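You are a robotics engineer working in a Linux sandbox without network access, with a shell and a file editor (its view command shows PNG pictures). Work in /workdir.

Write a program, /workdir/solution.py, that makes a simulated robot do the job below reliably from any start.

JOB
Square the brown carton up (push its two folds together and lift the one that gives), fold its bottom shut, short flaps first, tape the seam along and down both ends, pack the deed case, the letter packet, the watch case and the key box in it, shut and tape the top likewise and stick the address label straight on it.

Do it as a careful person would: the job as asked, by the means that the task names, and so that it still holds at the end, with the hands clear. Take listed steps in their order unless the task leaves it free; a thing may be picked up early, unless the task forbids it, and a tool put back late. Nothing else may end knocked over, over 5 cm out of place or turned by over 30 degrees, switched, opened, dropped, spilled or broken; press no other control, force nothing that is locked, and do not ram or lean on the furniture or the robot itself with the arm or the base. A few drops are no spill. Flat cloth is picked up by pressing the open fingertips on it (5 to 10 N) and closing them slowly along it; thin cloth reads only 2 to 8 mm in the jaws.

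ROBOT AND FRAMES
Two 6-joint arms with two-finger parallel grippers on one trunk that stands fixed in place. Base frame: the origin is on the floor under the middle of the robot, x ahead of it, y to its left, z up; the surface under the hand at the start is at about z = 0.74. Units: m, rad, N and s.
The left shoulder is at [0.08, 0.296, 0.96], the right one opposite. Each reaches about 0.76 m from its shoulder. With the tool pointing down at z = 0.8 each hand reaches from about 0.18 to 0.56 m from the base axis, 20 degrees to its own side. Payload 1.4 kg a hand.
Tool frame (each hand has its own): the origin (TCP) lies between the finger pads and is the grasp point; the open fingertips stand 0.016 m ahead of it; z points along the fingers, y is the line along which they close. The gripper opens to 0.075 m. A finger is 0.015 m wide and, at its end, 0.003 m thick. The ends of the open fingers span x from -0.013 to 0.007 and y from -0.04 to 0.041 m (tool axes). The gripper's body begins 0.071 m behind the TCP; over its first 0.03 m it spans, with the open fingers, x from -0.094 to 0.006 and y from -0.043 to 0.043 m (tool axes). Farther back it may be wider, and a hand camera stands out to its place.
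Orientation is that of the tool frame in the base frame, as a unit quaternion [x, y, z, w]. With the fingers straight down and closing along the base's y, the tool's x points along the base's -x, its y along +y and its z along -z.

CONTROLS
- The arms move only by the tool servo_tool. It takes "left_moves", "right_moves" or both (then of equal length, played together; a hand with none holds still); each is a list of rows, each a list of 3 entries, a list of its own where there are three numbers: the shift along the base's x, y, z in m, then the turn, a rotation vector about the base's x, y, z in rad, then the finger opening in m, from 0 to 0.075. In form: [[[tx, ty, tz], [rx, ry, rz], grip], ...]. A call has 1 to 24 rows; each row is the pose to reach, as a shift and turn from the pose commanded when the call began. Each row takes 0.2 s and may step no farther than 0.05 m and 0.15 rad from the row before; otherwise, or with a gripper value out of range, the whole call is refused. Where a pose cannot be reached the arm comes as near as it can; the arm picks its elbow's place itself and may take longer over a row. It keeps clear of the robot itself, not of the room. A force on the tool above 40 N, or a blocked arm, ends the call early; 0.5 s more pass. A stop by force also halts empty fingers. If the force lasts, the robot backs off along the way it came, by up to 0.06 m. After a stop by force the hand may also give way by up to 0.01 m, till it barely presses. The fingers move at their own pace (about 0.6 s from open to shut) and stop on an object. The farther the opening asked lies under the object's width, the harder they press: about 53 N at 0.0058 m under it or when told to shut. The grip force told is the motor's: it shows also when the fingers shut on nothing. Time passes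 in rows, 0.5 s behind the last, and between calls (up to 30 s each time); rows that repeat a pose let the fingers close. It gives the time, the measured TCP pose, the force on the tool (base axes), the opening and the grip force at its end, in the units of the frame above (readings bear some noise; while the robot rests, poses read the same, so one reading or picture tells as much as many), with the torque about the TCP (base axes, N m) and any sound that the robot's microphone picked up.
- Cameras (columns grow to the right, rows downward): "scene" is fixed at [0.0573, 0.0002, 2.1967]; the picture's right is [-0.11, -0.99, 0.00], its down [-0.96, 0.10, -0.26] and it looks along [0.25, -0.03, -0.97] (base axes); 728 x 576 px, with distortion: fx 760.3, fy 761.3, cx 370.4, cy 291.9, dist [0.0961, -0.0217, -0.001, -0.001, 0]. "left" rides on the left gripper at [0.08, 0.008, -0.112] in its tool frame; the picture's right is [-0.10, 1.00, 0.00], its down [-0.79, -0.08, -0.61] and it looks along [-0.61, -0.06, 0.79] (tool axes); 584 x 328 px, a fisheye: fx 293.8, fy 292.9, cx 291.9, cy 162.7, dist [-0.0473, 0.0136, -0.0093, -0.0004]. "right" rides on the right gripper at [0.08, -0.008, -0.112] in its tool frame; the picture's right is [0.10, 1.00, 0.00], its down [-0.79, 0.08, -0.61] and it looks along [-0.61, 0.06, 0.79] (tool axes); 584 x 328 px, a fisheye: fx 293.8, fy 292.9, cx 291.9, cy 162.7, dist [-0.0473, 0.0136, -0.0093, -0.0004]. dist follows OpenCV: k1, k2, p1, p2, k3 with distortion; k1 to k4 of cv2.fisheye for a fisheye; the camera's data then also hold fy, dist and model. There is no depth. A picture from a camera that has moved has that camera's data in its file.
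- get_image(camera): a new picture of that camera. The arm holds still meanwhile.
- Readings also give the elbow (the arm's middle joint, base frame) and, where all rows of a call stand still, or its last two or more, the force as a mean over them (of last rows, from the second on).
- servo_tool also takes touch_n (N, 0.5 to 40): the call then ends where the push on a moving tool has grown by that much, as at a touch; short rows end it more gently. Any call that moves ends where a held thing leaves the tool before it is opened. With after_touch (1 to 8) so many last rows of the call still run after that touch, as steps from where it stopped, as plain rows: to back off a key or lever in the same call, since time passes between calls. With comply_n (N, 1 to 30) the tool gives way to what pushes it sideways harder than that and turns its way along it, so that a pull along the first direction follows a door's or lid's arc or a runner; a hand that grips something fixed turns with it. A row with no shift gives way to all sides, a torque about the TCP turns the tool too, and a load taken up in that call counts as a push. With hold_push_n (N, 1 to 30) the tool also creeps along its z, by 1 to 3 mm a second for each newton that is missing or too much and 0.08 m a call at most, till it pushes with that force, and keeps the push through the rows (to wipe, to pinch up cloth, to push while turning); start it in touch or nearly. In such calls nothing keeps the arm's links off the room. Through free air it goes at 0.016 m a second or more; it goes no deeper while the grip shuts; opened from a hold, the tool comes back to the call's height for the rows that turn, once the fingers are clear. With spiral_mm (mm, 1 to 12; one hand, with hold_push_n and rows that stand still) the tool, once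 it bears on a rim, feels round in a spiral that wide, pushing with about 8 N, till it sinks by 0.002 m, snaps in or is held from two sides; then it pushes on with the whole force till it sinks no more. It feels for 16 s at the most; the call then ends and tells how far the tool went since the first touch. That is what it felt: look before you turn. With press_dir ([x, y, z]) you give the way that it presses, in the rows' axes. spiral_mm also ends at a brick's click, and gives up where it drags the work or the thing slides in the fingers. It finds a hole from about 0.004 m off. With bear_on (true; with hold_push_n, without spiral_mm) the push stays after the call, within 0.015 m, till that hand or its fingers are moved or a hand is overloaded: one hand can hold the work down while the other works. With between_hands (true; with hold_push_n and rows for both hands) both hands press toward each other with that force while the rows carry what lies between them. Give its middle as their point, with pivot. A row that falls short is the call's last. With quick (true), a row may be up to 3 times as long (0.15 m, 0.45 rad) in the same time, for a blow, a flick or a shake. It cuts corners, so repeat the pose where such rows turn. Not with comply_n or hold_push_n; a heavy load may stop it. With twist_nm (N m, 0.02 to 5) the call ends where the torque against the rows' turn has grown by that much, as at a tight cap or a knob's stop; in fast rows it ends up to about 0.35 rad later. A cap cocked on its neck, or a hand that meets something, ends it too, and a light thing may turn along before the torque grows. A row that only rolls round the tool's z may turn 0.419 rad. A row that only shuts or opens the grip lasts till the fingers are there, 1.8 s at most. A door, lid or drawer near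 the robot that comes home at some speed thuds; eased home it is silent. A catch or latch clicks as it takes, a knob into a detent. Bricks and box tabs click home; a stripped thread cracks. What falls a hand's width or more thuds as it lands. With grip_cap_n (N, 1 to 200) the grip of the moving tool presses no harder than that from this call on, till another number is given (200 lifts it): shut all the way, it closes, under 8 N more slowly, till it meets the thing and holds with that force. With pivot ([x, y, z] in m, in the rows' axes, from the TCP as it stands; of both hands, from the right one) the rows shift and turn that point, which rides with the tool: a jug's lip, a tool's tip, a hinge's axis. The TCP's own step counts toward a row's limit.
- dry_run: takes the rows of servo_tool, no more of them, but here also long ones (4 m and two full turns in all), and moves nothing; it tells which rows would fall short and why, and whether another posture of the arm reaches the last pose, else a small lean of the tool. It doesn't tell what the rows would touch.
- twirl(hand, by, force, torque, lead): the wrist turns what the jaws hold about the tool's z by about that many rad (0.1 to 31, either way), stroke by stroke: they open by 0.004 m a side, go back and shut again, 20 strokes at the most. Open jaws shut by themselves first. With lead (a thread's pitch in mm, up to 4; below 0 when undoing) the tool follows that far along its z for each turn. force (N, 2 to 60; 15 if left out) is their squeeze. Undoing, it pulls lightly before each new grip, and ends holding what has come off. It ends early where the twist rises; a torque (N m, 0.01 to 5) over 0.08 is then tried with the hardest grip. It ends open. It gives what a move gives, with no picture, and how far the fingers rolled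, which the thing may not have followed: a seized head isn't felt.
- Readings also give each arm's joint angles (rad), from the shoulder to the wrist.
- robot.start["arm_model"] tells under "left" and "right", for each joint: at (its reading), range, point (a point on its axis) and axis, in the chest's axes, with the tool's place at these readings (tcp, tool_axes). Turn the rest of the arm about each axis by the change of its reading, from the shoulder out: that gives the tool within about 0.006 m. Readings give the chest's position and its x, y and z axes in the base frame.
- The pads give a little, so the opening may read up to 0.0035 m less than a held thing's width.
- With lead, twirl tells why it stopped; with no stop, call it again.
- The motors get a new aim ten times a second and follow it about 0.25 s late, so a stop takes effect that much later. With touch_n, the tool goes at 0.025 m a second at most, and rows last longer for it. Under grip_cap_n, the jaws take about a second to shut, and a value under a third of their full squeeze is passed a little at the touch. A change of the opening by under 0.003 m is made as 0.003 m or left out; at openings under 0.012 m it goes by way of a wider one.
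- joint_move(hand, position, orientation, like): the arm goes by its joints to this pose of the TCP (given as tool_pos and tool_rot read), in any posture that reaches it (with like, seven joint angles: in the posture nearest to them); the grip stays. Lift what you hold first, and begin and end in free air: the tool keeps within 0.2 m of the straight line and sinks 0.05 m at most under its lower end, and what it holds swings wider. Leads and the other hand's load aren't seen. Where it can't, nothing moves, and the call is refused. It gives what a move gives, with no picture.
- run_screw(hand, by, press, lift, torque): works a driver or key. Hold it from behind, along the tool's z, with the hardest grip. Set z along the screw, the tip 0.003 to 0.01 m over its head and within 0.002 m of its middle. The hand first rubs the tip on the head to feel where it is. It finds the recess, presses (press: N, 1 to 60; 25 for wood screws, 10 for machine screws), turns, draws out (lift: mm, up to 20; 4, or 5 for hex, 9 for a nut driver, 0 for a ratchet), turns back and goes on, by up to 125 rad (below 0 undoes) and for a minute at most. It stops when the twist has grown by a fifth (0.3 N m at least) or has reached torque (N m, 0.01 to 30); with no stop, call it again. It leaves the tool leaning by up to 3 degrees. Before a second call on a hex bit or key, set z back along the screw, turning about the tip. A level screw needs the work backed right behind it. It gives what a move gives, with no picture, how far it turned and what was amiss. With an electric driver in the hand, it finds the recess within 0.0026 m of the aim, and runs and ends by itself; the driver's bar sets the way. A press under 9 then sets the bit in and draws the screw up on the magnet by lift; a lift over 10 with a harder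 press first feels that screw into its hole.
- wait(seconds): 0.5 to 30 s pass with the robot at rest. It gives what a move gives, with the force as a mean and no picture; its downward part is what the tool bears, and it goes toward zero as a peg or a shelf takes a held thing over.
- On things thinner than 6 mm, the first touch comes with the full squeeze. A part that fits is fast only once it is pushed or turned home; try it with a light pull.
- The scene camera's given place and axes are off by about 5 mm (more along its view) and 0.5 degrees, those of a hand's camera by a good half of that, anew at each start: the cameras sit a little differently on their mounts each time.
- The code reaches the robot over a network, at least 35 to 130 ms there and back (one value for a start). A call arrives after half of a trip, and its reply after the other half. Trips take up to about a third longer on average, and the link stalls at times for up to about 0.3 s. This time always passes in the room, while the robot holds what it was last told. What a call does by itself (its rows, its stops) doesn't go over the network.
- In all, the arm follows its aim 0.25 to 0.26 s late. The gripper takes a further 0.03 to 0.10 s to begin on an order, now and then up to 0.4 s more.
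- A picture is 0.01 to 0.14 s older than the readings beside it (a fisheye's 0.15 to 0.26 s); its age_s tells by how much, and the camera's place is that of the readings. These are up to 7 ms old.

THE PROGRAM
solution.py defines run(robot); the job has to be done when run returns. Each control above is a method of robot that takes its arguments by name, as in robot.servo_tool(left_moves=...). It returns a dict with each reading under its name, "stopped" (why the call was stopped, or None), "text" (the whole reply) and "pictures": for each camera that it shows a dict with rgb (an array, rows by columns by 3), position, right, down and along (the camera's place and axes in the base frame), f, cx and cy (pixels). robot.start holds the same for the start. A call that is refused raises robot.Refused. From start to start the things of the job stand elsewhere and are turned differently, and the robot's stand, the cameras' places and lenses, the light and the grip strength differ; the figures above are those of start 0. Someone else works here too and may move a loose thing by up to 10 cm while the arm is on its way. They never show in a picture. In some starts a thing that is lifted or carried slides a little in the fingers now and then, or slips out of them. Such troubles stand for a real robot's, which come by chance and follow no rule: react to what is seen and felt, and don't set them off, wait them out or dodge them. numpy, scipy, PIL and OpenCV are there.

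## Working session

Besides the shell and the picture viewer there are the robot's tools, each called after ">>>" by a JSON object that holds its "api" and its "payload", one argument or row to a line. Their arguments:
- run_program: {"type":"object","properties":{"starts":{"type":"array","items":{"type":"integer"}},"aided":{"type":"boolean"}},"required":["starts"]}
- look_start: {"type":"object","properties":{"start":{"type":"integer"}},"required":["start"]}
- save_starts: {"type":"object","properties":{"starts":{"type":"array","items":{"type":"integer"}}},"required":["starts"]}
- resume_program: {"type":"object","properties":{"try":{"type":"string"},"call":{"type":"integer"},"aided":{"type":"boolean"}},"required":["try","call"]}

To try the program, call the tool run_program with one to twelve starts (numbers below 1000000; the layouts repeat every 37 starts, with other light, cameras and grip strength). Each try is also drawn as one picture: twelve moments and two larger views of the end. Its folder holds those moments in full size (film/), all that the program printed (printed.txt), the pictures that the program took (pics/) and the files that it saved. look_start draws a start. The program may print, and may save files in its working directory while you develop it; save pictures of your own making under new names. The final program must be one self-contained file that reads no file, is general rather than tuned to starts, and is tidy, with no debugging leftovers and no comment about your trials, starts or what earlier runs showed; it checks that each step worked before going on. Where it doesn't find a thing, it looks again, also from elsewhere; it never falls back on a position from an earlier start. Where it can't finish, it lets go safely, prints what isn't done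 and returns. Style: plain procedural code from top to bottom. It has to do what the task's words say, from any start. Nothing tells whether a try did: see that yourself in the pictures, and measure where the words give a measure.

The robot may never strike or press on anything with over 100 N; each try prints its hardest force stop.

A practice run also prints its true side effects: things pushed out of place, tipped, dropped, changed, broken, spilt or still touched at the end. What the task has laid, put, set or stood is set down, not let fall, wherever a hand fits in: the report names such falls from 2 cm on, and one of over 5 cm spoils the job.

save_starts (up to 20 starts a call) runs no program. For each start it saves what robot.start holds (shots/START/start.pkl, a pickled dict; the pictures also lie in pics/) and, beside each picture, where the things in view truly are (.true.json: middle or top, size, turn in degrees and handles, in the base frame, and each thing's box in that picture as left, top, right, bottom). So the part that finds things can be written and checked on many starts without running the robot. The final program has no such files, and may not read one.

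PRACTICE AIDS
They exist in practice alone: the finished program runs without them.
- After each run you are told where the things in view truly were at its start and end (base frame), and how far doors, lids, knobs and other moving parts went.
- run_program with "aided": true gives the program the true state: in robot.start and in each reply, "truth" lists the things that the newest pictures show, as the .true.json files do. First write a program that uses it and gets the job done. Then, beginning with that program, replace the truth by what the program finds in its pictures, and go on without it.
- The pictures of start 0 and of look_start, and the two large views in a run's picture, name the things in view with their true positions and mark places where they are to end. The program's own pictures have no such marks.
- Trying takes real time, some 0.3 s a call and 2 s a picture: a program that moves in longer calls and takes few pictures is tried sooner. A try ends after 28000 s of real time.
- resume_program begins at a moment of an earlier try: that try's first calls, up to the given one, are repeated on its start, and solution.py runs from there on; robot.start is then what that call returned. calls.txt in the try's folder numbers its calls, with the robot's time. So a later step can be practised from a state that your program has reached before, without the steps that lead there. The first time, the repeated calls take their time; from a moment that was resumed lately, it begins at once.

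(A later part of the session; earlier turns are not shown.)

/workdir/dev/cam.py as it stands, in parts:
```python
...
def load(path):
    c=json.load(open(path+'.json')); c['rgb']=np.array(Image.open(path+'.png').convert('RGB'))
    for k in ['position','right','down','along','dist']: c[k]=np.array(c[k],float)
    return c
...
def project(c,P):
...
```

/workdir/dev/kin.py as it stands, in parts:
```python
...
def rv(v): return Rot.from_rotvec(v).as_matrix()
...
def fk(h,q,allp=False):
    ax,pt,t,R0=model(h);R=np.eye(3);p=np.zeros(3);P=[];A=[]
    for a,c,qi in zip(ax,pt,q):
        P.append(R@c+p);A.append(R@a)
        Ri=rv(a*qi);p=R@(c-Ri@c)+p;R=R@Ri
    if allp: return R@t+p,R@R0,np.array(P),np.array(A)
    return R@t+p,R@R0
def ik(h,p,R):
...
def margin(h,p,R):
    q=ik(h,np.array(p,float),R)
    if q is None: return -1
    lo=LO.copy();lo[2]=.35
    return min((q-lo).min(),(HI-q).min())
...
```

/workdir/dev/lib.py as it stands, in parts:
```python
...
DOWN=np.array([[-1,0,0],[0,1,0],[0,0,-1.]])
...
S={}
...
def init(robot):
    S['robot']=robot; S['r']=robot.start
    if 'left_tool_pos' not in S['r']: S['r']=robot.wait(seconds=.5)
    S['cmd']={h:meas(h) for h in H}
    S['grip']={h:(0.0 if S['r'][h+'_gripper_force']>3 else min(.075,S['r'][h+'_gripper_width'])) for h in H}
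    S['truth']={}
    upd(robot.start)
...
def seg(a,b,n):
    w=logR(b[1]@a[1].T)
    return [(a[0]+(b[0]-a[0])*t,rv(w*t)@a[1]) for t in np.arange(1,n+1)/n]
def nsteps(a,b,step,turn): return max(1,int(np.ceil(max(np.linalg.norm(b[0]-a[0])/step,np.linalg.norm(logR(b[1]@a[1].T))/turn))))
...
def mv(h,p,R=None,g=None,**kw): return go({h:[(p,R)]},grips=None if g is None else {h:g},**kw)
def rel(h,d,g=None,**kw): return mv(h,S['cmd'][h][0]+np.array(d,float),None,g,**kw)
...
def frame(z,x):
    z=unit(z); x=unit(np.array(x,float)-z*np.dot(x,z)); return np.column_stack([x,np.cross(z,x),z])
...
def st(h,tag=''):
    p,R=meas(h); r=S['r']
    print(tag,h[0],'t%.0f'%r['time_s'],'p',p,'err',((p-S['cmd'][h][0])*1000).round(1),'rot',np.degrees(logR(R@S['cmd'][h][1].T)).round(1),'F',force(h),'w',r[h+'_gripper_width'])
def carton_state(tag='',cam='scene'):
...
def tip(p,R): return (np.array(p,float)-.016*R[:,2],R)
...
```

View /workdir/v/a.png

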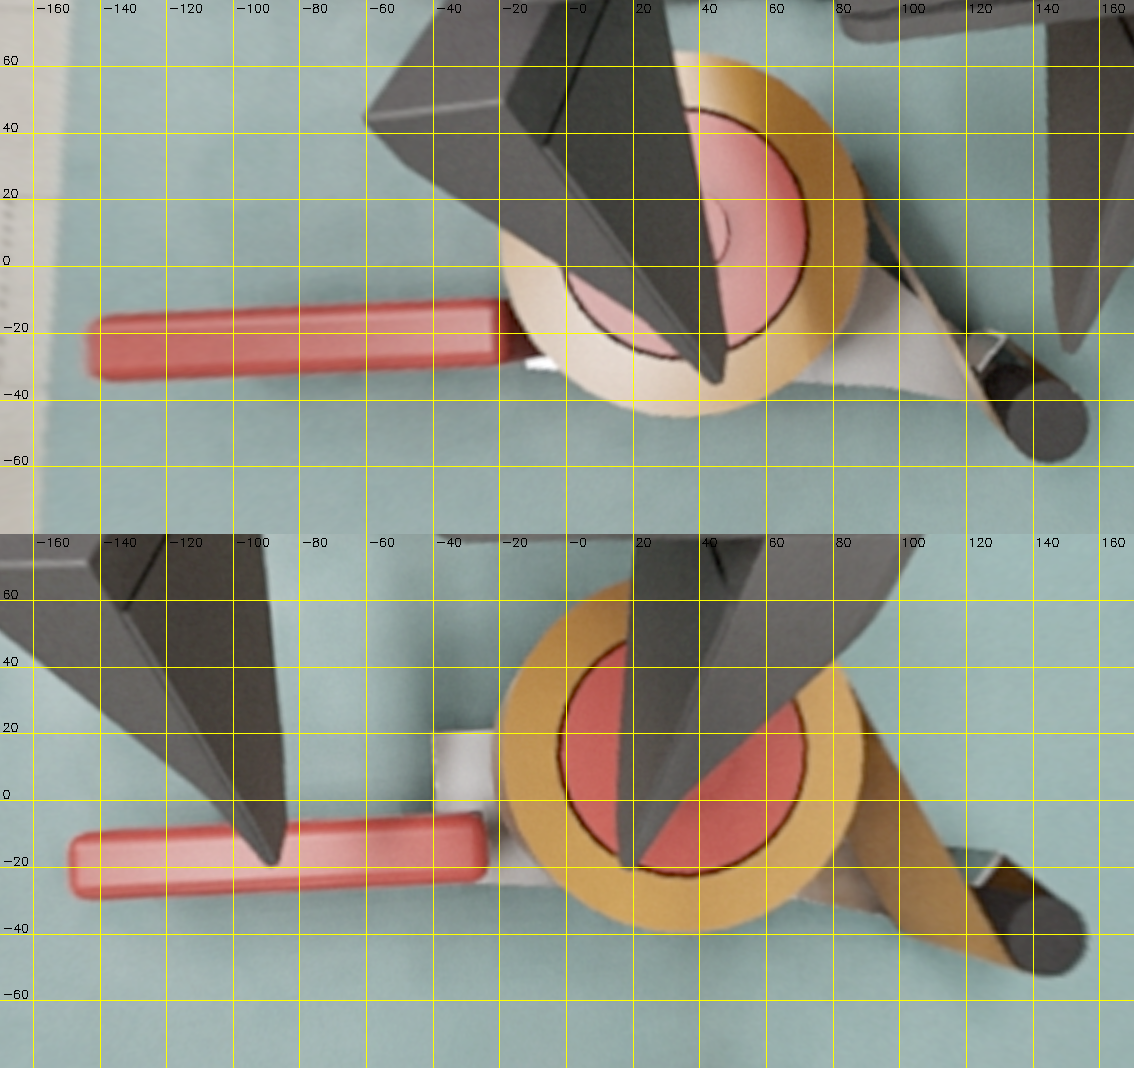

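```bash
cd /workdir; ls; ls dev runs; cat dev/kin.py dev/lib.py
```

```text
dev
pics
runs
shots
solution.py
start0
v
dev:
__pycache__
calfit.py
calglob.py
calglob2.py
cam.py
kin.py
layouts.py
lib.py
reach.py
sheet.py

runs:
003_start3
004_start3
005_start3
006_start3
007_start35
008_start35
009_start35
009_start4
010_start35
011_start35
import numpy as np
from scipy.spatial.transform import Rotation as Rot
LO=np.array([-2.583,-1.536,0.035,-1.536,0.035,-2.059]); HI=np.array([3.019,2.059,3.054,1.536,3.107,2.059])
def rv(v): return Rot.from_rotvec(v).as_matrix()
def model(h):
    s=1 if h=='left' else -1
    ax=np.array([[0,0,-s],[0,1,0],[0,1,0],[0,1,0],[-s,0,0],[0,1,0]],float)
    pt=np.array([[.06,.3*s,.92],[.08,.3*s,.96],[.08,.3*s,1.224],[.02,.3*s,1.469],[.02,.3*s,1.543],[.02,.3*s,1.543]])
    return ax,pt,np.array([.064,.1337*s,1.543]),np.array([[1,0,0],[0,0,-s],[0,s,0]],float)
def fk(h,q,allp=False):
    ax,pt,t,R0=model(h);R=np.eye(3);p=np.zeros(3);P=[];A=[]
    for a,c,qi in zip(ax,pt,q):
        P.append(R@c+p);A.append(R@a)
        Ri=rv(a*qi);p=R@(c-Ri@c)+p;R=R@Ri
    if allp: return R@t+p,R@R0,np.array(P),np.array(A)
    return R@t+p,R@R0
def ik(h,p,R):
    s=1 if h=='left' else -1
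    W=p-.1663*R[:,2]-.044*R[:,0]
    d=W-np.array([.06,.3*s,.96]);az=np.arctan2(d[1],d[0])
    c,sn=np.cos(az),np.sin(az)
    L=np.array([[c,sn,0],[-sn,c,0],[0,0,1]])@R
    z=L[:,2]
    q5=np.arccos(np.clip(-s*z[1],-1,1))
    ph=np.arctan2(z[0],z[2])%(2*np.pi)
    q6=np.arctan2(-s*L[1,0],L[1,1])
    r=np.hypot(d[0],d[1])-.02-.074*np.sin(ph);hh=d[2]-.074*np.cos(ph)
    l1=.264;l2=np.hypot(.06,.245);b=np.arctan2(.06,.245)
    D=np.hypot(r,hh);ce=(D*D-l1*l1-l2*l2)/(2*l1*l2)
    if abs(ce)>1: return None
    e=np.arccos(ce);q3=e+b
    q2=np.arctan2(r,hh)-np.arctan2(l2*np.sin(e),l1+l2*ce)
    return np.array([-s*az,q2,q3,(ph-q2-q3+np.pi)%(2*np.pi)-np.pi,q5,q6])
def margin(h,p,R):
    q=ik(h,np.array(p,float),R)
    if q is None: return -1
    lo=LO.copy();lo[2]=.35
    return min((q-lo).min(),(HI-q).min())
if __name__=='__main__':
    rng=np.random.default_rng(0)
    for h in ['left','right']:
        for i in range(4):
            q=np.array([0,.5,1.5,.8,1.57,0])+rng.uniform(-.7,.7,6)
            print(np.round(ik(h,*fk(h,q))-q,4), q[5].round(3))
    print(fk('left',[-0.326, 0.208, 1.696, 1.225, 1.574, -0.328]))
import numpy as np, cv2, json
from kin import *
from scipy.spatial.transform import Rotation as Rot
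np.set_printoptions(precision=4,suppress=True,linewidth=160)
H=('left','right')
DOWN=np.array([[-1,0,0],[0,1,0],[0,0,-1.]])
X,Y,Z=np.eye(3)
S={}
def unit(v): v=np.asarray(v,float); return v/np.linalg.norm(v)
def logR(R): return Rot.from_matrix(R).as_rotvec()
def meas(h): return np.array(S['r'][h+'_tool_pos']),Rot.from_quat(S['r'][h+'_tool_rot']).as_matrix()
def joints(h): return np.array(S['r'][h+'_joint angles'])[[0,1,3,4,5,6]]
def force(h): return np.array(S['r'][h+'_force'])
def init(robot):
    S['robot']=robot; S['r']=robot.start
    if 'left_tool_pos' not in S['r']: S['r']=robot.wait(seconds=.5)
    S['cmd']={h:meas(h) for h in H}
    S['grip']={h:(0.0 if S['r'][h+'_gripper_force']>3 else min(.075,S['r'][h+'_gripper_width'])) for h in H}
    S['truth']={}
    upd(robot.start)
def upd(r):
    for t in r.get('truth') or []: S['truth'][t['name']]=t
def pic(c):
    r=S['robot'].get_image(camera=c); upd(r); return r['pictures'][c]
def play(paths,grips=None,**kw):
    """paths: hand -> list of (p,R) rows"""
    n=max(len(v) for v in paths.values()); grips=grips or {}
    k=-(-n//24); edges=np.linspace(0,n,k+1).round().astype(int)
    for h in paths:
        if h in grips and np.isscalar(grips[h]): S['grip'][h]=grips[h]
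    for a,b in zip(edges[:-1],edges[1:]):
        args={}
        for h,P in paths.items():
            p0,R0=S['cmd'][h]; rows=[]
            for i in range(a,b):
                p,R=P[min(i,len(P)-1)]
                g=grips.get(h,S['grip'][h]); g=g if np.isscalar(g) else g[min(i,len(g)-1)]
                rows.append([(p-p0).tolist(),logR(R@R0.T).tolist(),float(g)]); S['grip'][h]=g
            args[h+'_moves']=rows
        S['r']=r=S['robot'].servo_tool(**args,**kw)
        if r['stopped']:
            for h in paths: S['cmd'][h]=meas(h)
            print('   STOP',r['stopped'][:150]); return False
        for h,P in paths.items(): S['cmd'][h]=P[min(b-1,len(P)-1)]
        extra=[l for l in r['text'].split('\n') if not l.startswith(('time_s','left_','right_','chest','left joints','right joints'))]
        if extra:
            print('   NOTE',extra)
            for h in paths:
                if any(l.startswith(h+' hand out of reach') for l in extra): S['cmd'][h]=meas(h)
    return True
def seg(a,b,n):
    w=logR(b[1]@a[1].T)
    return [(a[0]+(b[0]-a[0])*t,rv(w*t)@a[1]) for t in np.arange(1,n+1)/n]
def nsteps(a,b,step,turn): return max(1,int(np.ceil(max(np.linalg.norm(b[0]-a[0])/step,np.linalg.norm(logR(b[1]@a[1].T))/turn))))
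def go(ways,step=.04,turn=.14,grips=None,hold=0,**kw):
    """ways: hand -> list of waypoints (p,R); equal length, synchronised"""
    cur={h:S['cmd'][h] for h in ways}; paths={h:[] for h in ways}
    m=max(len(w) for w in ways.values())
    for i in range(m):
        nxt={}
        for h,w in ways.items():
            p,R=w[min(i,len(w)-1)]; nxt[h]=(np.array(p,float),cur[h][1] if R is None else R)
        n=max(nsteps(cur[h],nxt[h],step,turn) for h in ways)
        for h in ways: paths[h]+=seg(cur[h],nxt[h],n)
        cur=nxt
    for h in ways: paths[h]+=[cur[h]]*hold
    return play(paths,grips,**kw)
def mv(h,p,R=None,g=None,**kw): return go({h:[(p,R)]},grips=None if g is None else {h:g},**kw)
def rel(h,d,g=None,**kw): return mv(h,S['cmd'][h][0]+np.array(d,float),None,g,**kw)
def grip(h,g,n=1,**kw): return play({h:[S['cmd'][h]]*n},{h:g},**kw)
def jgo(targets,grips=None):
    paths={}
    qs={h:(ik(h,*S['cmd'][h]),ik(h,np.array(t[0],float),t[1])) for h,t in targets.items()}
    for n in range(1,200):
        ok=True
        for h,(a,b) in qs.items():
            P=[fk(h,a+(b-a)*t) for t in np.arange(1,n+1)/n]; paths[h]=P
            Q=[S['cmd'][h]]+P
            ok&=all(nsteps(u,v,.047,.145)==1 for u,v in zip(Q[:-1],Q[1:]))
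        if ok: break
    return play(paths,grips)
def frame(z,x):
    z=unit(z); x=unit(np.array(x,float)-z*np.dot(x,z)); return np.column_stack([x,np.cross(z,x),z])
def view_pose(h,c,t):
    c=np.array(c,float);a=unit(np.array(t)-c);best=None
    s=1 if h=='left' else -1
    C=frame([-.61,-.06*s,.79],[-.1*s,1,0])
    for r in np.arange(0,6.28,.1):
        R=frame(a,[.3,.5,.1])@rv([0,0,r])@C.T
        p=c-R@[.08,.008*s,-.112]
        m=margin(h,p,R)
        low=min((p+R@v)[2] for v in ([0,.04,.016],[0,-.04,.016],[-.1,.05,-.07],[-.1,-.05,-.07],[.1,0,-.11]))
        if low<.805: m-=2
        if best is None or m>best[0]: best=(m,p,R)
    return best
def st(h,tag=''):
    p,R=meas(h); r=S['r']
    print(tag,h[0],'t%.0f'%r['time_s'],'p',p,'err',((p-S['cmd'][h][0])*1000).round(1),'rot',np.degrees(logR(R@S['cmd'][h][1].T)).round(1),'F',force(h),'w',r[h+'_gripper_width'])
def carton_state(tag='',cam='scene'):
    r=S['robot'].get_image(camera=cam); upd(r)
    out=[]
    for t in r.get('truth') or []:
        n=t['name']
        if n=='brown carton': out.append('C %s yaw %s tilt %s'%(t['centre'],t['yaw'],t['tilt']))
        elif n.startswith('brown carton') and 'now' in t: out.append(''.join(w[:2] for w in n.split()[2:4])+' %.0f'%t['now'])
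    print(tag,' | '.join(sorted(out)))
    return r['pictures'][cam]
def tip(p,R): return (np.array(p,float)-.016*R[:,2],R)
def tip_of(h,m=False):
    p,R=meas(h) if m else S['cmd'][h]
    return p+.016*R[:,2]
```

```bash
cd /workdir; cat dev/cam.py dev/layouts.py dev/sheet.py; cat solution.py; cat shots/35/pics/000_scene.true.json
```

```text
import numpy as np, cv2, json
from PIL import Image
def load(path):
    c=json.load(open(path+'.json')); c['rgb']=np.array(Image.open(path+'.png').convert('RGB'))
    for k in ['position','right','down','along','dist']: c[k]=np.array(c[k],float)
    return c
def camR(c): return np.column_stack([c['right'],c['down'],c['along']])
def project(c,P):
    P=np.asarray(P,float); q=(P-c['position'])@camR(c); k=c['dist']
    if c['model']=='fisheye':
        r=np.hypot(q[...,0],q[...,1])+1e-12; t=np.arctan2(r,q[...,2]); t2=t*t
        s=t*(1+t2*(k[0]+t2*(k[1]+t2*(k[2]+t2*k[3]))))/r; x,y=q[...,0]*s,q[...,1]*s
    else:
        a,b=q[...,0]/q[...,2],q[...,1]/q[...,2]; r2=a*a+b*b; s=1+r2*(k[0]+r2*(k[1]+r2*k[4]))
        x=a*s+2*k[2]*a*b+k[3]*(r2+2*a*a); y=b*s+k[2]*(r2+2*b*b)+2*k[3]*a*b
    return np.stack([c['f']*x+c['cx'],c['fy']*y+c['cy']],-1)
def rays(c,uv):
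    uv=np.asarray(uv,float).reshape(-1,2); x=(uv[:,0]-c['cx'])/c['f']; y=(uv[:,1]-c['cy'])/c['fy']; k=c['dist']
    if c['model']=='fisheye':
        r=np.hypot(x,y)+1e-12; t=r.copy()
        for _ in range(12): t2=t*t; t=r/(1+t2*(k[0]+t2*(k[1]+t2*(k[2]+t2*k[3]))))
        d=np.stack([np.sin(t)*x/r,np.sin(t)*y/r,np.cos(t)],-1)
    else:
        a,b=x.copy(),y.copy()
        for _ in range(12):
            r2=a*a+b*b; s=1+r2*(k[0]+r2*(k[1]+r2*k[4]))
            a,b=(x-2*k[2]*a*b-k[3]*(r2+2*a*a))/s,(y-k[2]*(r2+2*b*b)-2*k[3]*a*b)/s
        d=np.stack([a,b,np.ones_like(a)],-1); d/=np.linalg.norm(d,axis=1)[:,None]
    return d@camR(c).T
def onplane(c,uv,z):
    d=rays(c,uv); return c['position']+d*((z-c['position'][2])/d[:,2])[:,None]
def boxedges(centre,size,yaw):
    a=np.radians(yaw); R=np.array([[np.cos(a),-np.sin(a),0],[np.sin(a),np.cos(a),0],[0,0,1]])
    V=np.array([[i,j,k] for i in(-.5,.5) for j in(-.5,.5) for k in(-.5,.5)])*size@R.T+centre
    return [(V[i],V[j]) for i in range(8) for j in range(i) if bin(i^j).count('1')==1]
def draw(c,edges,sc=2,img=None,col=(255,0,255)):
    if img is None: img=cv2.resize(c['rgb'],None,fx=sc,fy=sc,interpolation=cv2.INTER_CUBIC)
    for a,b in edges:
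        P=np.linspace(a,b,20); ok=((P-c['position'])@c['along'])>.01
        if ok.sum()<2: continue
        uv=(project(c,P[ok])+.5)*sc-.5
        cv2.polylines(img,[(uv*16).clip(-1e6,1e6).round().astype(np.int32)],False,col,1,cv2.LINE_AA,4)
    return img
from cam import *
def truth(s):
    T={}
    for c in ['scene','left','right']:
        for t in json.load(open(f'/workdir/shots/{s}/pics/000_{c}.true.json'))['things']: T[t['name']]=t
    return T
def topview(c,z=.74,res=.004,x0=.05,x1=1.0,y0=-.75,y1=.75):
    xs=np.arange(x1,x0,-res);ys=np.arange(y1,y0,-res)
    P=np.stack(list(np.meshgrid(xs,ys,indexing='ij'))+[np.full((len(xs),len(ys)),z)],-1)
    uv=project(c,P).astype(np.float32)
    return cv2.remap(c['rgb'],uv[...,0],uv[...,1],cv2.INTER_LINEAR)
if __name__=='__main__':
    ims=[]
    for s in range(37):
        c=load(f'/workdir/shots/{s}/pics/000_scene'); im=topview(c,res=.0045)
        px=lambda x,y:(int((.75-y)/.0045),int((1-x)/.0045))
        for y in(.3,-.3): cv2.circle(im,px(.06,y),3,(255,255,0),-1)
        cv2.rectangle(im,px(.45,.12),px(.29,-.12),(255,0,255),1)
        cv2.putText(im,str(s),(3,15),0,.5,(255,255,0),1); ims.append(im)
    while len(ims)%6: ims.append(ims[0]*0)
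    Image.fromarray(np.vstack([np.hstack(ims[i:i+6]) for i in range(0,len(ims),6)])).save('../v/a.png')
import sys,glob,os
from PIL import Image, ImageDraw
# usage: sheet.py run pattern cols scale [crop l,t,r,b] [indices]
def last(): return sorted(glob.glob('/workdir/runs/*'),key=os.path.getmtime)[-1]
a=sys.argv[1:]
run=last() if a[0]=='last' else glob.glob('/workdir/runs/%s*'%a[0])[0]
fs=[]
for pat in a[1].split(','): fs+=glob.glob(run+'/'+(pat if '/' in pat else 'pics/*'+pat)+'*.png')
fs=sorted(set(fs),key=lambda f:(int(os.path.basename(f).split('_')[0]) if os.path.basename(f)[0].isdigit() else 0,f))
fs=[f for f in fs if not os.path.basename(f).startswith('000_')]
cols=int(a[2]);sc=float(a[3])
crop=tuple(map(int,a[4].split(','))) if len(a)>4 and a[4]!='-' else None
if len(a)>5: fs=eval('fs[%s]'%a[5]) if ':' in a[5] else [fs[int(i)] for i in a[5].split(',')]
ims=[]
for f in fs:
    im=Image.open(f).convert('RGB')
    if crop and (im.size[0]>600 or 'scene' not in a[1]): im=im.crop(crop)
    im=im.resize((int(im.size[0]*sc),int(im.size[1]*sc)),Image.LANCZOS)
    ImageDraw.Draw(im).text((3,3),os.path.basename(f)[:-4],fill=(255,255,0)); ims.append(im)
w=max(i.size[0] for i in ims);h=max(i.size[1] for i in ims)
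W=Image.new('RGB',(w*min(cols,len(ims)),h*-(-len(ims)//cols)))
for i,im in enumerate(ims): W.paste(im,((i%cols)*w,(i//cols)*h))
W.save('/workdir/v/a.png'); print(run,len(ims),W.size)
import sys; sys.path.insert(0,'/workdir/dev')
from lib import *
def run(robot):
    init(robot)
    rel('left',[-.02,.02,.12])
    t,az=.85,-.4
    z=np.array([np.sin(t)*np.cos(az),np.sin(t)*np.sin(az),-np.cos(t)]); RL=frame(z,np.cross(Z,z))
    mv('left',*tip([.25,.1,.87],RL)); mv('left',*tip([.27,.02,.77],RL)); mv('left',*tip([.312,.0,.76],RL))
    mv('left',*tip([.312,.0,.728],RL),step=.01); st('left')
    RR=rv([.6,0,0])@DOWN; yh=-.13
    def P(a,yh): a=np.radians(a); return tip([.41,yh-.145*np.cos(a),.743+.145*np.sin(a)],RR)
    def sweep(a0,a1): play({'right':[P(a,yh) for a in np.linspace(a0,a1,int(abs(a1-a0)/8)+2)]})
    mv('right',*tip([.41,-.29,.9],RR)); mv('right',*tip([.41,-.29,.83],RR)); mv('right',*P(28,yh))
    sweep(28,92); st('right'); carton_state('90'); robot.wait(seconds=30); S['r']=robot.wait(seconds=1); st('right'); carton_state('90+30s')
    sweep(92,28); carton_state('rel')
    sweep(28,92)
    go({'left':[(S['cmd']['left'][0]+[0,-.1,0],None)],'right':[(S['cmd']['right'][0]+[0,-.1,0],None)]},step=.015); yh-=.1
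    carton_state('shifted')
    for a in (125,150,172):
        sweep(92 if a==125 else 60,a); st('right'); st('left'); carton_state(a)
        sweep(a,60); carton_state('rel')
    robot.wait(seconds=20); carton_state('20 s')
{"time_s": 0.0, "things": [{"name": "deed case", "centre": [0.458, -0.566, 0.758], "size": [0.16, 0.036, 0.036], "yaw": 143.0, "tilt": 0, "foot_top_z": [0.74, 0.776], "box": [618, 145, 664, 211]}, {"name": "brown carton inside", "top": [0.38, -0.01, 0.823], "size": [0.228, 0.148], "yaw": -90.0}, {"name": "letter packet", "centre": [0.309, 0.277, 0.752], "size": [0.112, 0.054, 0.024], "yaw": -116.0, "tilt": 0, "foot_top_z": [0.74, 0.764], "box": [201, 404, 244, 436]}, {"name": "watch case", "centre": [0.428, 0.403, 0.756], "size": [0.075, 0.052, 0.032], "yaw": -21.0, "tilt": 0, "foot_top_z": [0.74, 0.772], "box": [97, 349, 140, 395]}, {"name": "key box", "centre": [0.417, 0.224, 0.753], "size": [0.07, 0.045, 0.026], "yaw": -23.0, "tilt": 0, "foot_top_z": [0.74, 0.766]}, {"name": "address label", "centre": [0.54, 0.23, 0.815], "size": [0.076, 0.114, 0.0], "yaw": -90.0, "tilt": 0, "foot_top_z": [0.814, 0.816], "box": [161, 237, 214, 313]}, {"name": "brown carton left bottom flap", "centre": [0.338, 0.03, 0.748], "handles": [[0.305, 0.005, 0.749]], "moves": "turns", "axis": [0.0, -1.0, 0.03], "pivot": [0.378, 0.03, 0.748], "now": 0.0, "shut_open": [90.0, 0.0], "box": [293, 321, 390, 391]}, {"name": "red tape gun", "centre": [0.454, -0.398, 0.769], "size": [0.307, 0.125, 0.058], "yaw": 5.0, "tilt": 0, "foot_top_z": [0.74, 0.798], "handles": [[0.362, -0.423, 0.769]], "box": [504, 127, 606, 297]}, {"name": "brown carton front bottom flap", "centre": [0.334, -0.01, 0.742], "handles": [[0.301, 0.029, 0.742]], "moves": "turns", "axis": [0.0, 1.0, 0.0], "pivot":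 [0.374, -0.01, 0.742], "now": 0.0, "shut_open": [90.0, 0.0], "box": [306, 323, 432, 394]}, {"name": "brown carton left wall", "centre": [0.425, 0.03, 0.748], "moves": "turns", "axis": [-1.0, 0.0, 0.0], "pivot": [0.425, -0.05, 0.749], "now": 2.0, "shut_open": [90.0, 0.0], "box": [277, 271, 378, 349]}, {"name": "brown carton right bottom flap", "centre": [0.338, -0.21, 0.745], "handles": [[0.305, -0.184, 0.744]], "moves": "turns", "axis": [0.0, 1.0, -0.03], "pivot": [0.378, -0.21, 0.745], "now": -0.0, "shut_open": [90.0, 0.0]}, {"name": "brown carton left top flap", "centre": [0.512, 0.03, 0.748], "handles": [[0.545, 0.03, 0.748]], "moves": "turns", "axis": [0.0, 1.0, -0.03], "pivot": [0.472, 0.03, 0.748], "now": 0.0, "shut_open": [90.0, 0.0], "box": [266, 230, 360, 298]}, {"name": "label feeder", "centre": [0.566, 0.23, 0.777], "size": [0.12, 0.118, 0.075], "yaw": -90.0, "tilt": 0, "foot_top_z": [0.74, 0.815], "box": [145, 219, 236, 306]}, {"name": "brown carton back bottom flap", "centre": [0.334, -0.17, 0.751], "handles": [[0.301, -0.209, 0.751]], "moves": "turns", "axis": [0.0, -1.0, 0.0], "pivot": [0.374, -0.17, 0.751], "now": 0.0, "shut_open": [90.0, 0.0], "box": [380, 283, 521, 366]}, {"name": "brown carton front top flap", "centre": [0.516, -0.01, 0.742], "handles": [[0.549, -0.01, 0.742]], "moves": "turns", "axis": [0.0, -1.0, 0.0], "pivot": [0.476, -0.01, 0.742], "now": 0.0, "shut_open": [90.0, 0.0], "box": [266, 228, 362, 271]}, {"name": "brown carton back wall", "centre": [0.425, -0.17, 0.751], "moves": "turns", "axis": [-1.0, 0.0, 0.0], "pivot": [0.425, -0.29, 0.749], "now": 178.0, "shut_open": [90.0, 0.0], "box": [361, 229, 507, 323]}]}
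```

View /workdir/start0/pics/000_scene.png

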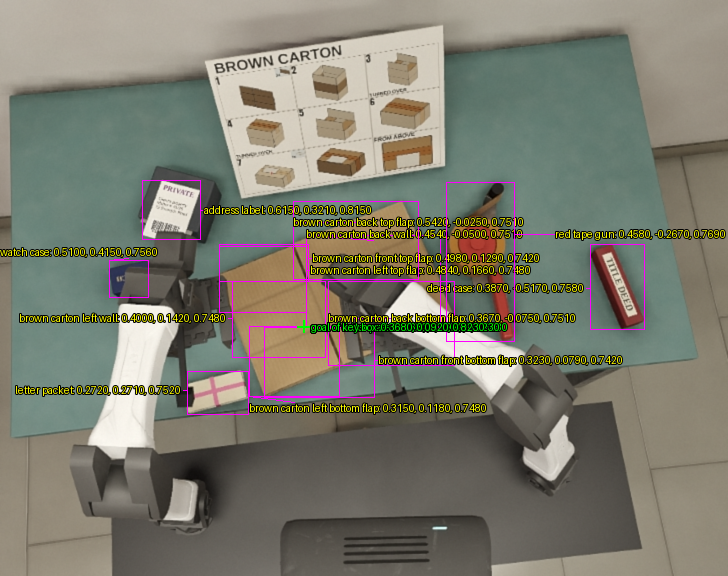

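```bash
cd /workdir/dev; cat > body.py <<'E'
from kin import *
def spheres(h,p,R,w=.075):
    """centres, radii of spheres that cover hand, wrist and forearm"""
    s=1 if h=='left' else -1
    L=[]
    for e in (-1,1):
        L+=[(-.003,e*(w/2+.002),.009,.008),(-.008,e*(w/2+.004),-.008,.012),(-.018,e*(w/2+.006),-.028,.018),(-.012,e*(w/2+.01),-.055,.018),(-.044,e*(w/2+.01),-.052,.02),(-.076,e*(w/2+.01),-.058,.018)]
        L+=[(x,e*.025,-.086,.022) for x in (-.012,-.044,-.076)]
    L+=[(-.044,0,z,.034) for z in (-.115,-.14,-.166)]
    L+=[(.04,0,-.115,.02),(.085,.008*s,-.122,.03)]
    L=np.array(L); C=list(p+L[:,:3]@R.T); r=list(L[:,3])
    q=ik(h,p,R)
    if q is not None:
        _,_,P,A=fk(h,q,True)
        u=P[4]-P[3]; u/=np.linalg.norm(u); n=A[4]
        C+=[P[4]+n*.045*k for k in (-1,1)]+[P[3],P[2]]+[P[2]+(P[3]-P[2])*t for t in (.2,.4,.6,.8)]
        r+=[.04,.04,.045,.05]+[.04]*4
    return np.array(C),np.array(r)
if __name__=='__main__':
    import pickle
    from cam import *
    ims=[]
    for s in (8,24,3,12):
        d=pickle.load(open(f'/workdir/shots/{s}/start.pkl','rb')); c=load(f'/workdir/shots/{s}/pics/000_scene')
        im=cv2.resize(c['rgb'],None,fx=2,fy=2,interpolation=cv2.INTER_CUBIC); U=[]
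        for h in ('left','right'):
            p=np.array(d[h+'_tool_pos']);R=Rot.from_quat(d[h+'_tool_rot']).as_matrix()
            C,r=spheres(h,p,R)
            for a,b in zip(C,r):
                uv=project(c,a)*2; cv2.circle(im,tuple(uv.astype(int)),int(2*b*c['f']/((a-c['position'])@c['along'])),(255,0,255),1); U.append(uv)
        m=np.mean(U,0).astype(int); im=cv2.copyMakeBorder(im,400,400,400,400,0)
        ims.append(im[m[1]+400-250:m[1]+400+250,m[0]+400-400:m[0]+400+400])
    Image.fromarray(np.vstack([np.hstack(ims[:2]),np.hstack(ims[2:])])).save('../v/a.png')
E
python body.py
```

```text
(no output)
```

View /workdir/v/a.png

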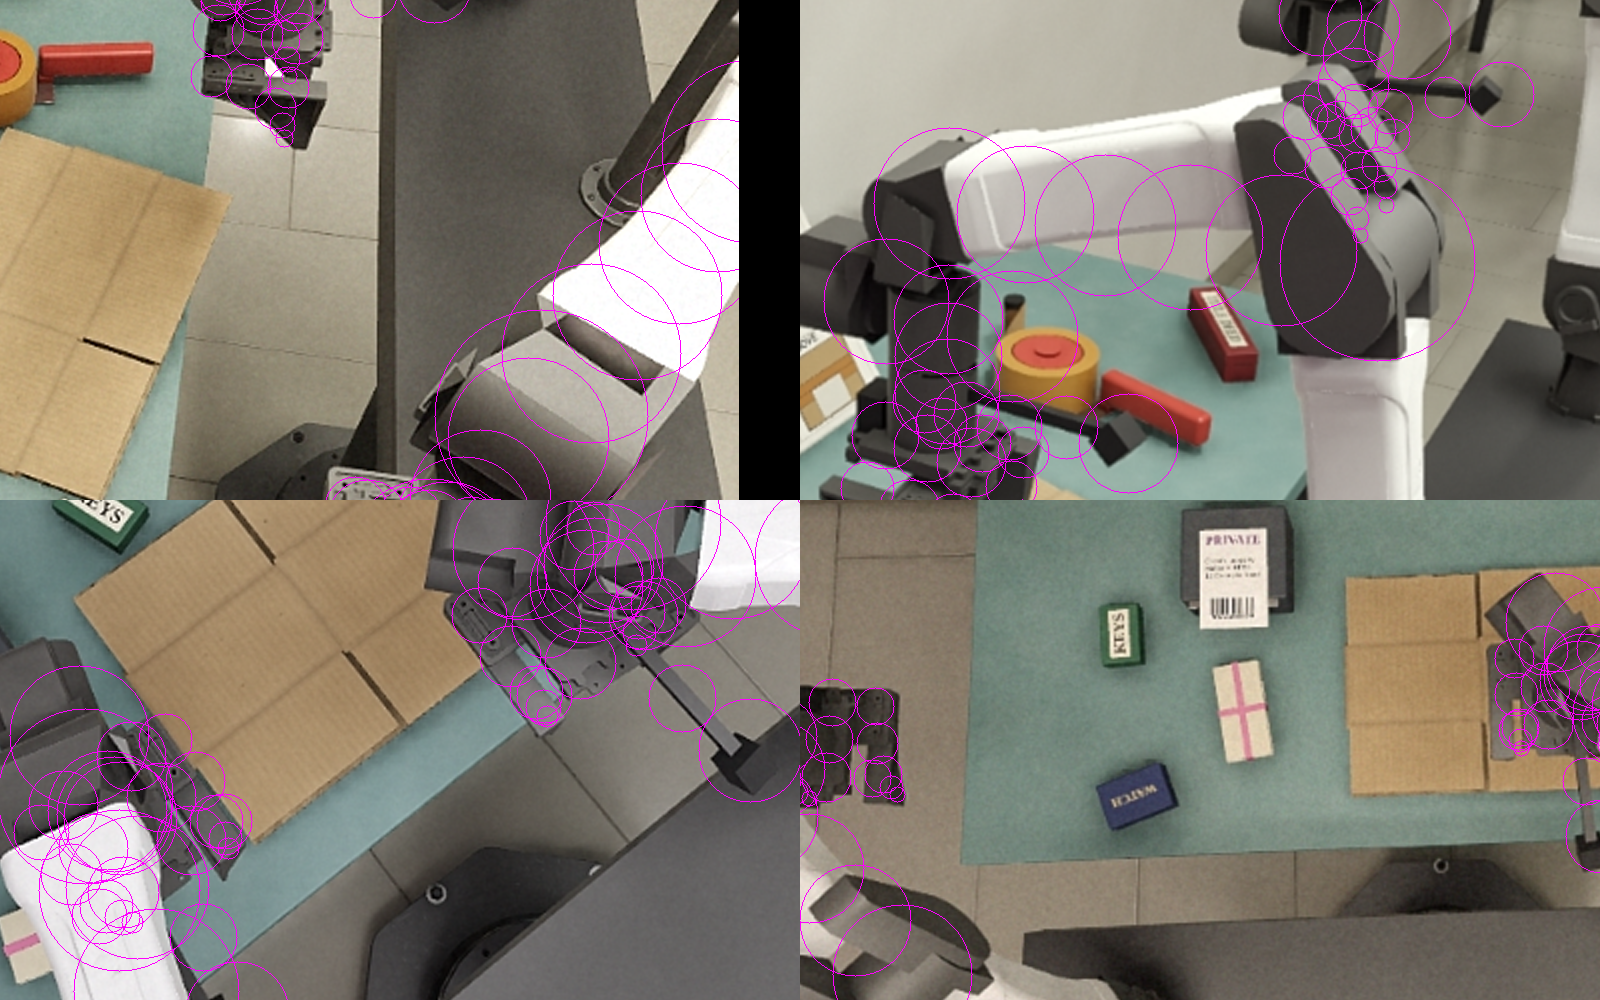

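```bash
cd /workdir/dev; python - <<'E'
s=open('body.py').read()
s=s.replace("n=A[4]\n","n=A[4]*s\n").replace("[P[4]+n*.045*k for k in (-1,1)]","[P[4]+n*k for k in (.03,.068)]")
s=s.replace("if __name__","""def boxdist(C,r,c,half,yaw=0):
    d=np.abs((C-c)@rv([0,0,yaw]))-half
    return (np.linalg.norm(np.maximum(d,0),axis=1)+np.minimum(d.max(1),0)-r).min()
PLATE=(np.array([.05,0,.861]),np.array([.121,.425,.031]),0)
if __name__""")
open('body.py','w').write(s)
s=open('lib.py').read()
s=s.replace("from kin import *","from kin import *\nfrom body import *")
s=s.replace('''    n=max(len(v) for v in paths.values()); grips=grips or {}
''','''    grips=grips or {}
    m=max(nsteps(S['cmd'][h],P[0],.048,.147) for h,P in paths.items())
    if m>1 and not kw.get('quick'):
        paths={h:seg(S['cmd'][h],P[0],m)+P[1:] for h,P in paths.items()}
        grips={h:g if np.isscalar(g) else [g[0]]*(m-1)+list(g) for h,g in grips.items()}
    check(paths,grips)
    n=max(len(v) for v in paths.values())
''')
s=s.replace("def play(",'''def check(paths,grips):
    worst={}
    for h,P in paths.items():
        g=grips.get(h,S['grip'][h]); g=g if np.isscalar(g) else max(g)
        o='left' if h=='right' else 'right'
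        for i,(p,R) in enumerate(P):
            C,r=spheres(h,p,R,g); D={'plate':boxdist(C,r,*PLATE)-.005,'table':(C[:,2]-r)[r>.013].min()-.74,'ik':min(margin(h,p,R),.01)}
            for n,t in S['truth'].items():
                if n in ('label feeder','red tape gun','deed case','watch case','key box','letter packet') and n not in S.get('touch',()):
                    D[n]=boxdist(C,r,np.array(t['centre']),np.array(t['size'])/2,np.radians(t['yaw']))
            C2,r2=spheres(o,*(paths[o][min(i,len(paths[o])-1)] if o in paths else S['cmd'][o]),S['grip'][o])
            D['other arm']=(np.linalg.norm(C[:,None]-C2,axis=2)-r[:,None]-r2).min()
            for n,d in D.items():
                if d<worst.get((h,n),(0,))[0]: worst[h,n]=(round(d,3),i,len(P))
    if worst: print('   WARN',worst)
    if any(n=='plate' and v[0]<-.012 for (h,n),v in worst.items()): raise RuntimeError('plate')
def play(''')
s=s.replace("if not l.startswith(('time_s',","if 'stops so far' not in l and not l.startswith(('time_s',")
open('lib.py','w').write(s)
E
cd ..; cat runs/010_start35/calls.txt | cut -c1-150 | head -30; cat runs/010_start35/printed.txt | cut -c1-220
```

```text
1 1.4 s servo_tool
2 3.2 s servo_tool
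3 4.4 s servo_tool
4 5.5 s servo_tool
5 7.1 s servo_tool
6 7.2 s get_image
7 7.3 s get_image
8 7.4 s get_image
9 9.4 s servo_tool
10 9.4 s get_image
11 9.5 s get_image
12 11.5 s servo_tool
13 11.6 s get_image
14 11.7 s get_image
15 13.7 s servo_tool
16 13.7 s get_image
17 13.8 s get_image
18 15.8 s servo_tool
19 15.9 s get_image
20 16.0 s get_image
21 17.4 s servo_tool
22 17.4 s get_image
23 23.0 s wait
24 23.1 s get_image
 r t7 p [ 0.4044 -0.2898  0.7571] err [-0.6 -5.4 -0.7] rot [-1.   0.1  0.2] F [ 0.6 -2.  -1. ] w 0.0
 l t7 p [0.3942 0.1092 0.7589] err [-0.8  5.2  0.9] rot [ 1.5  0.1 -0.6] F [1.  1.3 3. ] w 0.0
pushed babo 0 | bato 0 | bawa 178 | frbo 0 | frto 0 | lebo 0 | leto 0 | lewa 2 | ribo -0
 r t9 p [ 0.4054 -0.2852  0.7975] err [ 0.4 -8.3 -1.7] rot [-1.9 -0.1  0.4] F [-0.3 -2.1 -0.2] w 0.0
 l t9 p [0.3937 0.1102 0.7591] err [-1.3  6.2  1.1] rot [ 1.8  0.1 -0.6] F [1.  2.  2.5] w 0.0
15 C [0.425, -0.004, 0.754] yaw -89.0 tilt 6 | babo 0 | bawa 178 | frbo 0 | lebo 0 | leto 0 | lewa 2 | ribo -0 | riwa 2
 r t12 p [ 0.4029 -0.2542  0.8675] err [ -2.1 -18.7  -3.5] rot [-5.  0.  1.] F [-0.8 -8.   0.5] w 0.0
 l t12 p [0.3915 0.1222 0.7588] err [-3.5 17.4  0.8] rot [ 5.   0.4 -0.6] F [2.1 4.9 4.3] w 0.0
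45 C [0.422, 0.012, 0.775] yaw -89.0 tilt 16 | babo 0 | bato 0 | bawa 178 | frbo 0 | lebo 0 | leto 0 | lewa 2 | ribo -0 | riwa 2
 r t14 p [ 0.3858 -0.2042  0.9281] err [-19.2 -81.8  10.3] rot [-21.3   3.2   4.1] F [  0.1 -25.4  12.7] w 0.0
 l t14 p [0.3879 0.1396 0.7514] err [-7.1 27.6 -4.5] rot [ 8.3 -2.2 -6.5] F [-7.5  6.8 21.7] w 0.0
90 C [0.415, 0.028, 0.794] yaw -92.0 tilt 26 | babo 0 | bato 0 | bawa 178 | frbo 0 | lebo 0 | leto 0 | lewa 2 | ribo -0 | riwa 2
 r t16 p [ 0.4027 -0.0903  0.9123] err [-2.3 -9.3 -0.1] rot [-2.1  0.2  0.1] F [-1.3 -2.2 -0.7] w 0.0
 l t16 p [0.3955 0.12   0.7503] err [ 0.5  5.9 -4.1] rot [ 2.1 -0.5 -0.2] F [0.5 2.  0. ] w 0.0
105 C [0.427, -0.006, 0.744] yaw -90.0 tilt 1 | babo 0 | bato 0 | bawa 78 | frbo 0 | lebo 0 | leto 0 | lewa 102 | ribo -0 | riwa 102
released C [0.426, -0.009, 0.742] yaw -90.0 tilt 0 | babo 0 | bato 0 | bawa 145 | frbo 0 | lebo 0 | leto 0 | lewa 35 | ribo -0 | riwa 35
5 s C [0.426, -0.009, 0.742] yaw -90.0 tilt 0 | babo 0 | bato 0 | bawa 145 | frbo 0 | lebo 0 | leto 0 | lewa 35 | ribo -0 | riwa 35
```

```bash
cd /workdir; cat > solution.py <<'E'
import sys; sys.path.insert(0,'/workdir/dev')
from lib import *
def run(robot):
    init(robot); carton_state('0'); st('left'); st('right')
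    rel('left',[0,.03,.14])
    t,az=.5,-.2
    z=np.array([np.sin(t)*np.cos(az),np.sin(t)*np.sin(az),-np.cos(t)]); RL=frame(z,[0,-1,0])
    mv('left',*tip([.27,.1,.89],RL)); mv('left',*tip([.275,.0,.80],RL)); mv('left',*tip([.28,.0,.76],RL)); mv('left',*tip([.308,.0,.755],RL))
    mv('left',*tip([.308,.0,.73],RL),step=.01); st('left'); carton_state('held')
    RR=rv([.6,0,0])@DOWN; yh=-.13
    def P(a,yh): a=np.radians(a); return tip([.43,yh-.145*np.cos(a),.743+.145*np.sin(a)],RR)
    def sweep(a0,a1): play({'right':[P(a,yh) for a in np.linspace(a0,a1,int(abs(a1-a0)/8)+2)]})
    mv('right',*tip([.43,-.29,.9],RR)); mv('right',*tip([.43,-.29,.83],RR)); mv('right',*P(28,yh))
    for a in (70,95,115,135,155,172):
        sweep(28 if a==70 else 30,a); st('right'); carton_state(a)
        sweep(a,30); carton_state('rel')
    robot.wait(seconds=20); carton_state('20 s')
E
```

```text
(no output)
```

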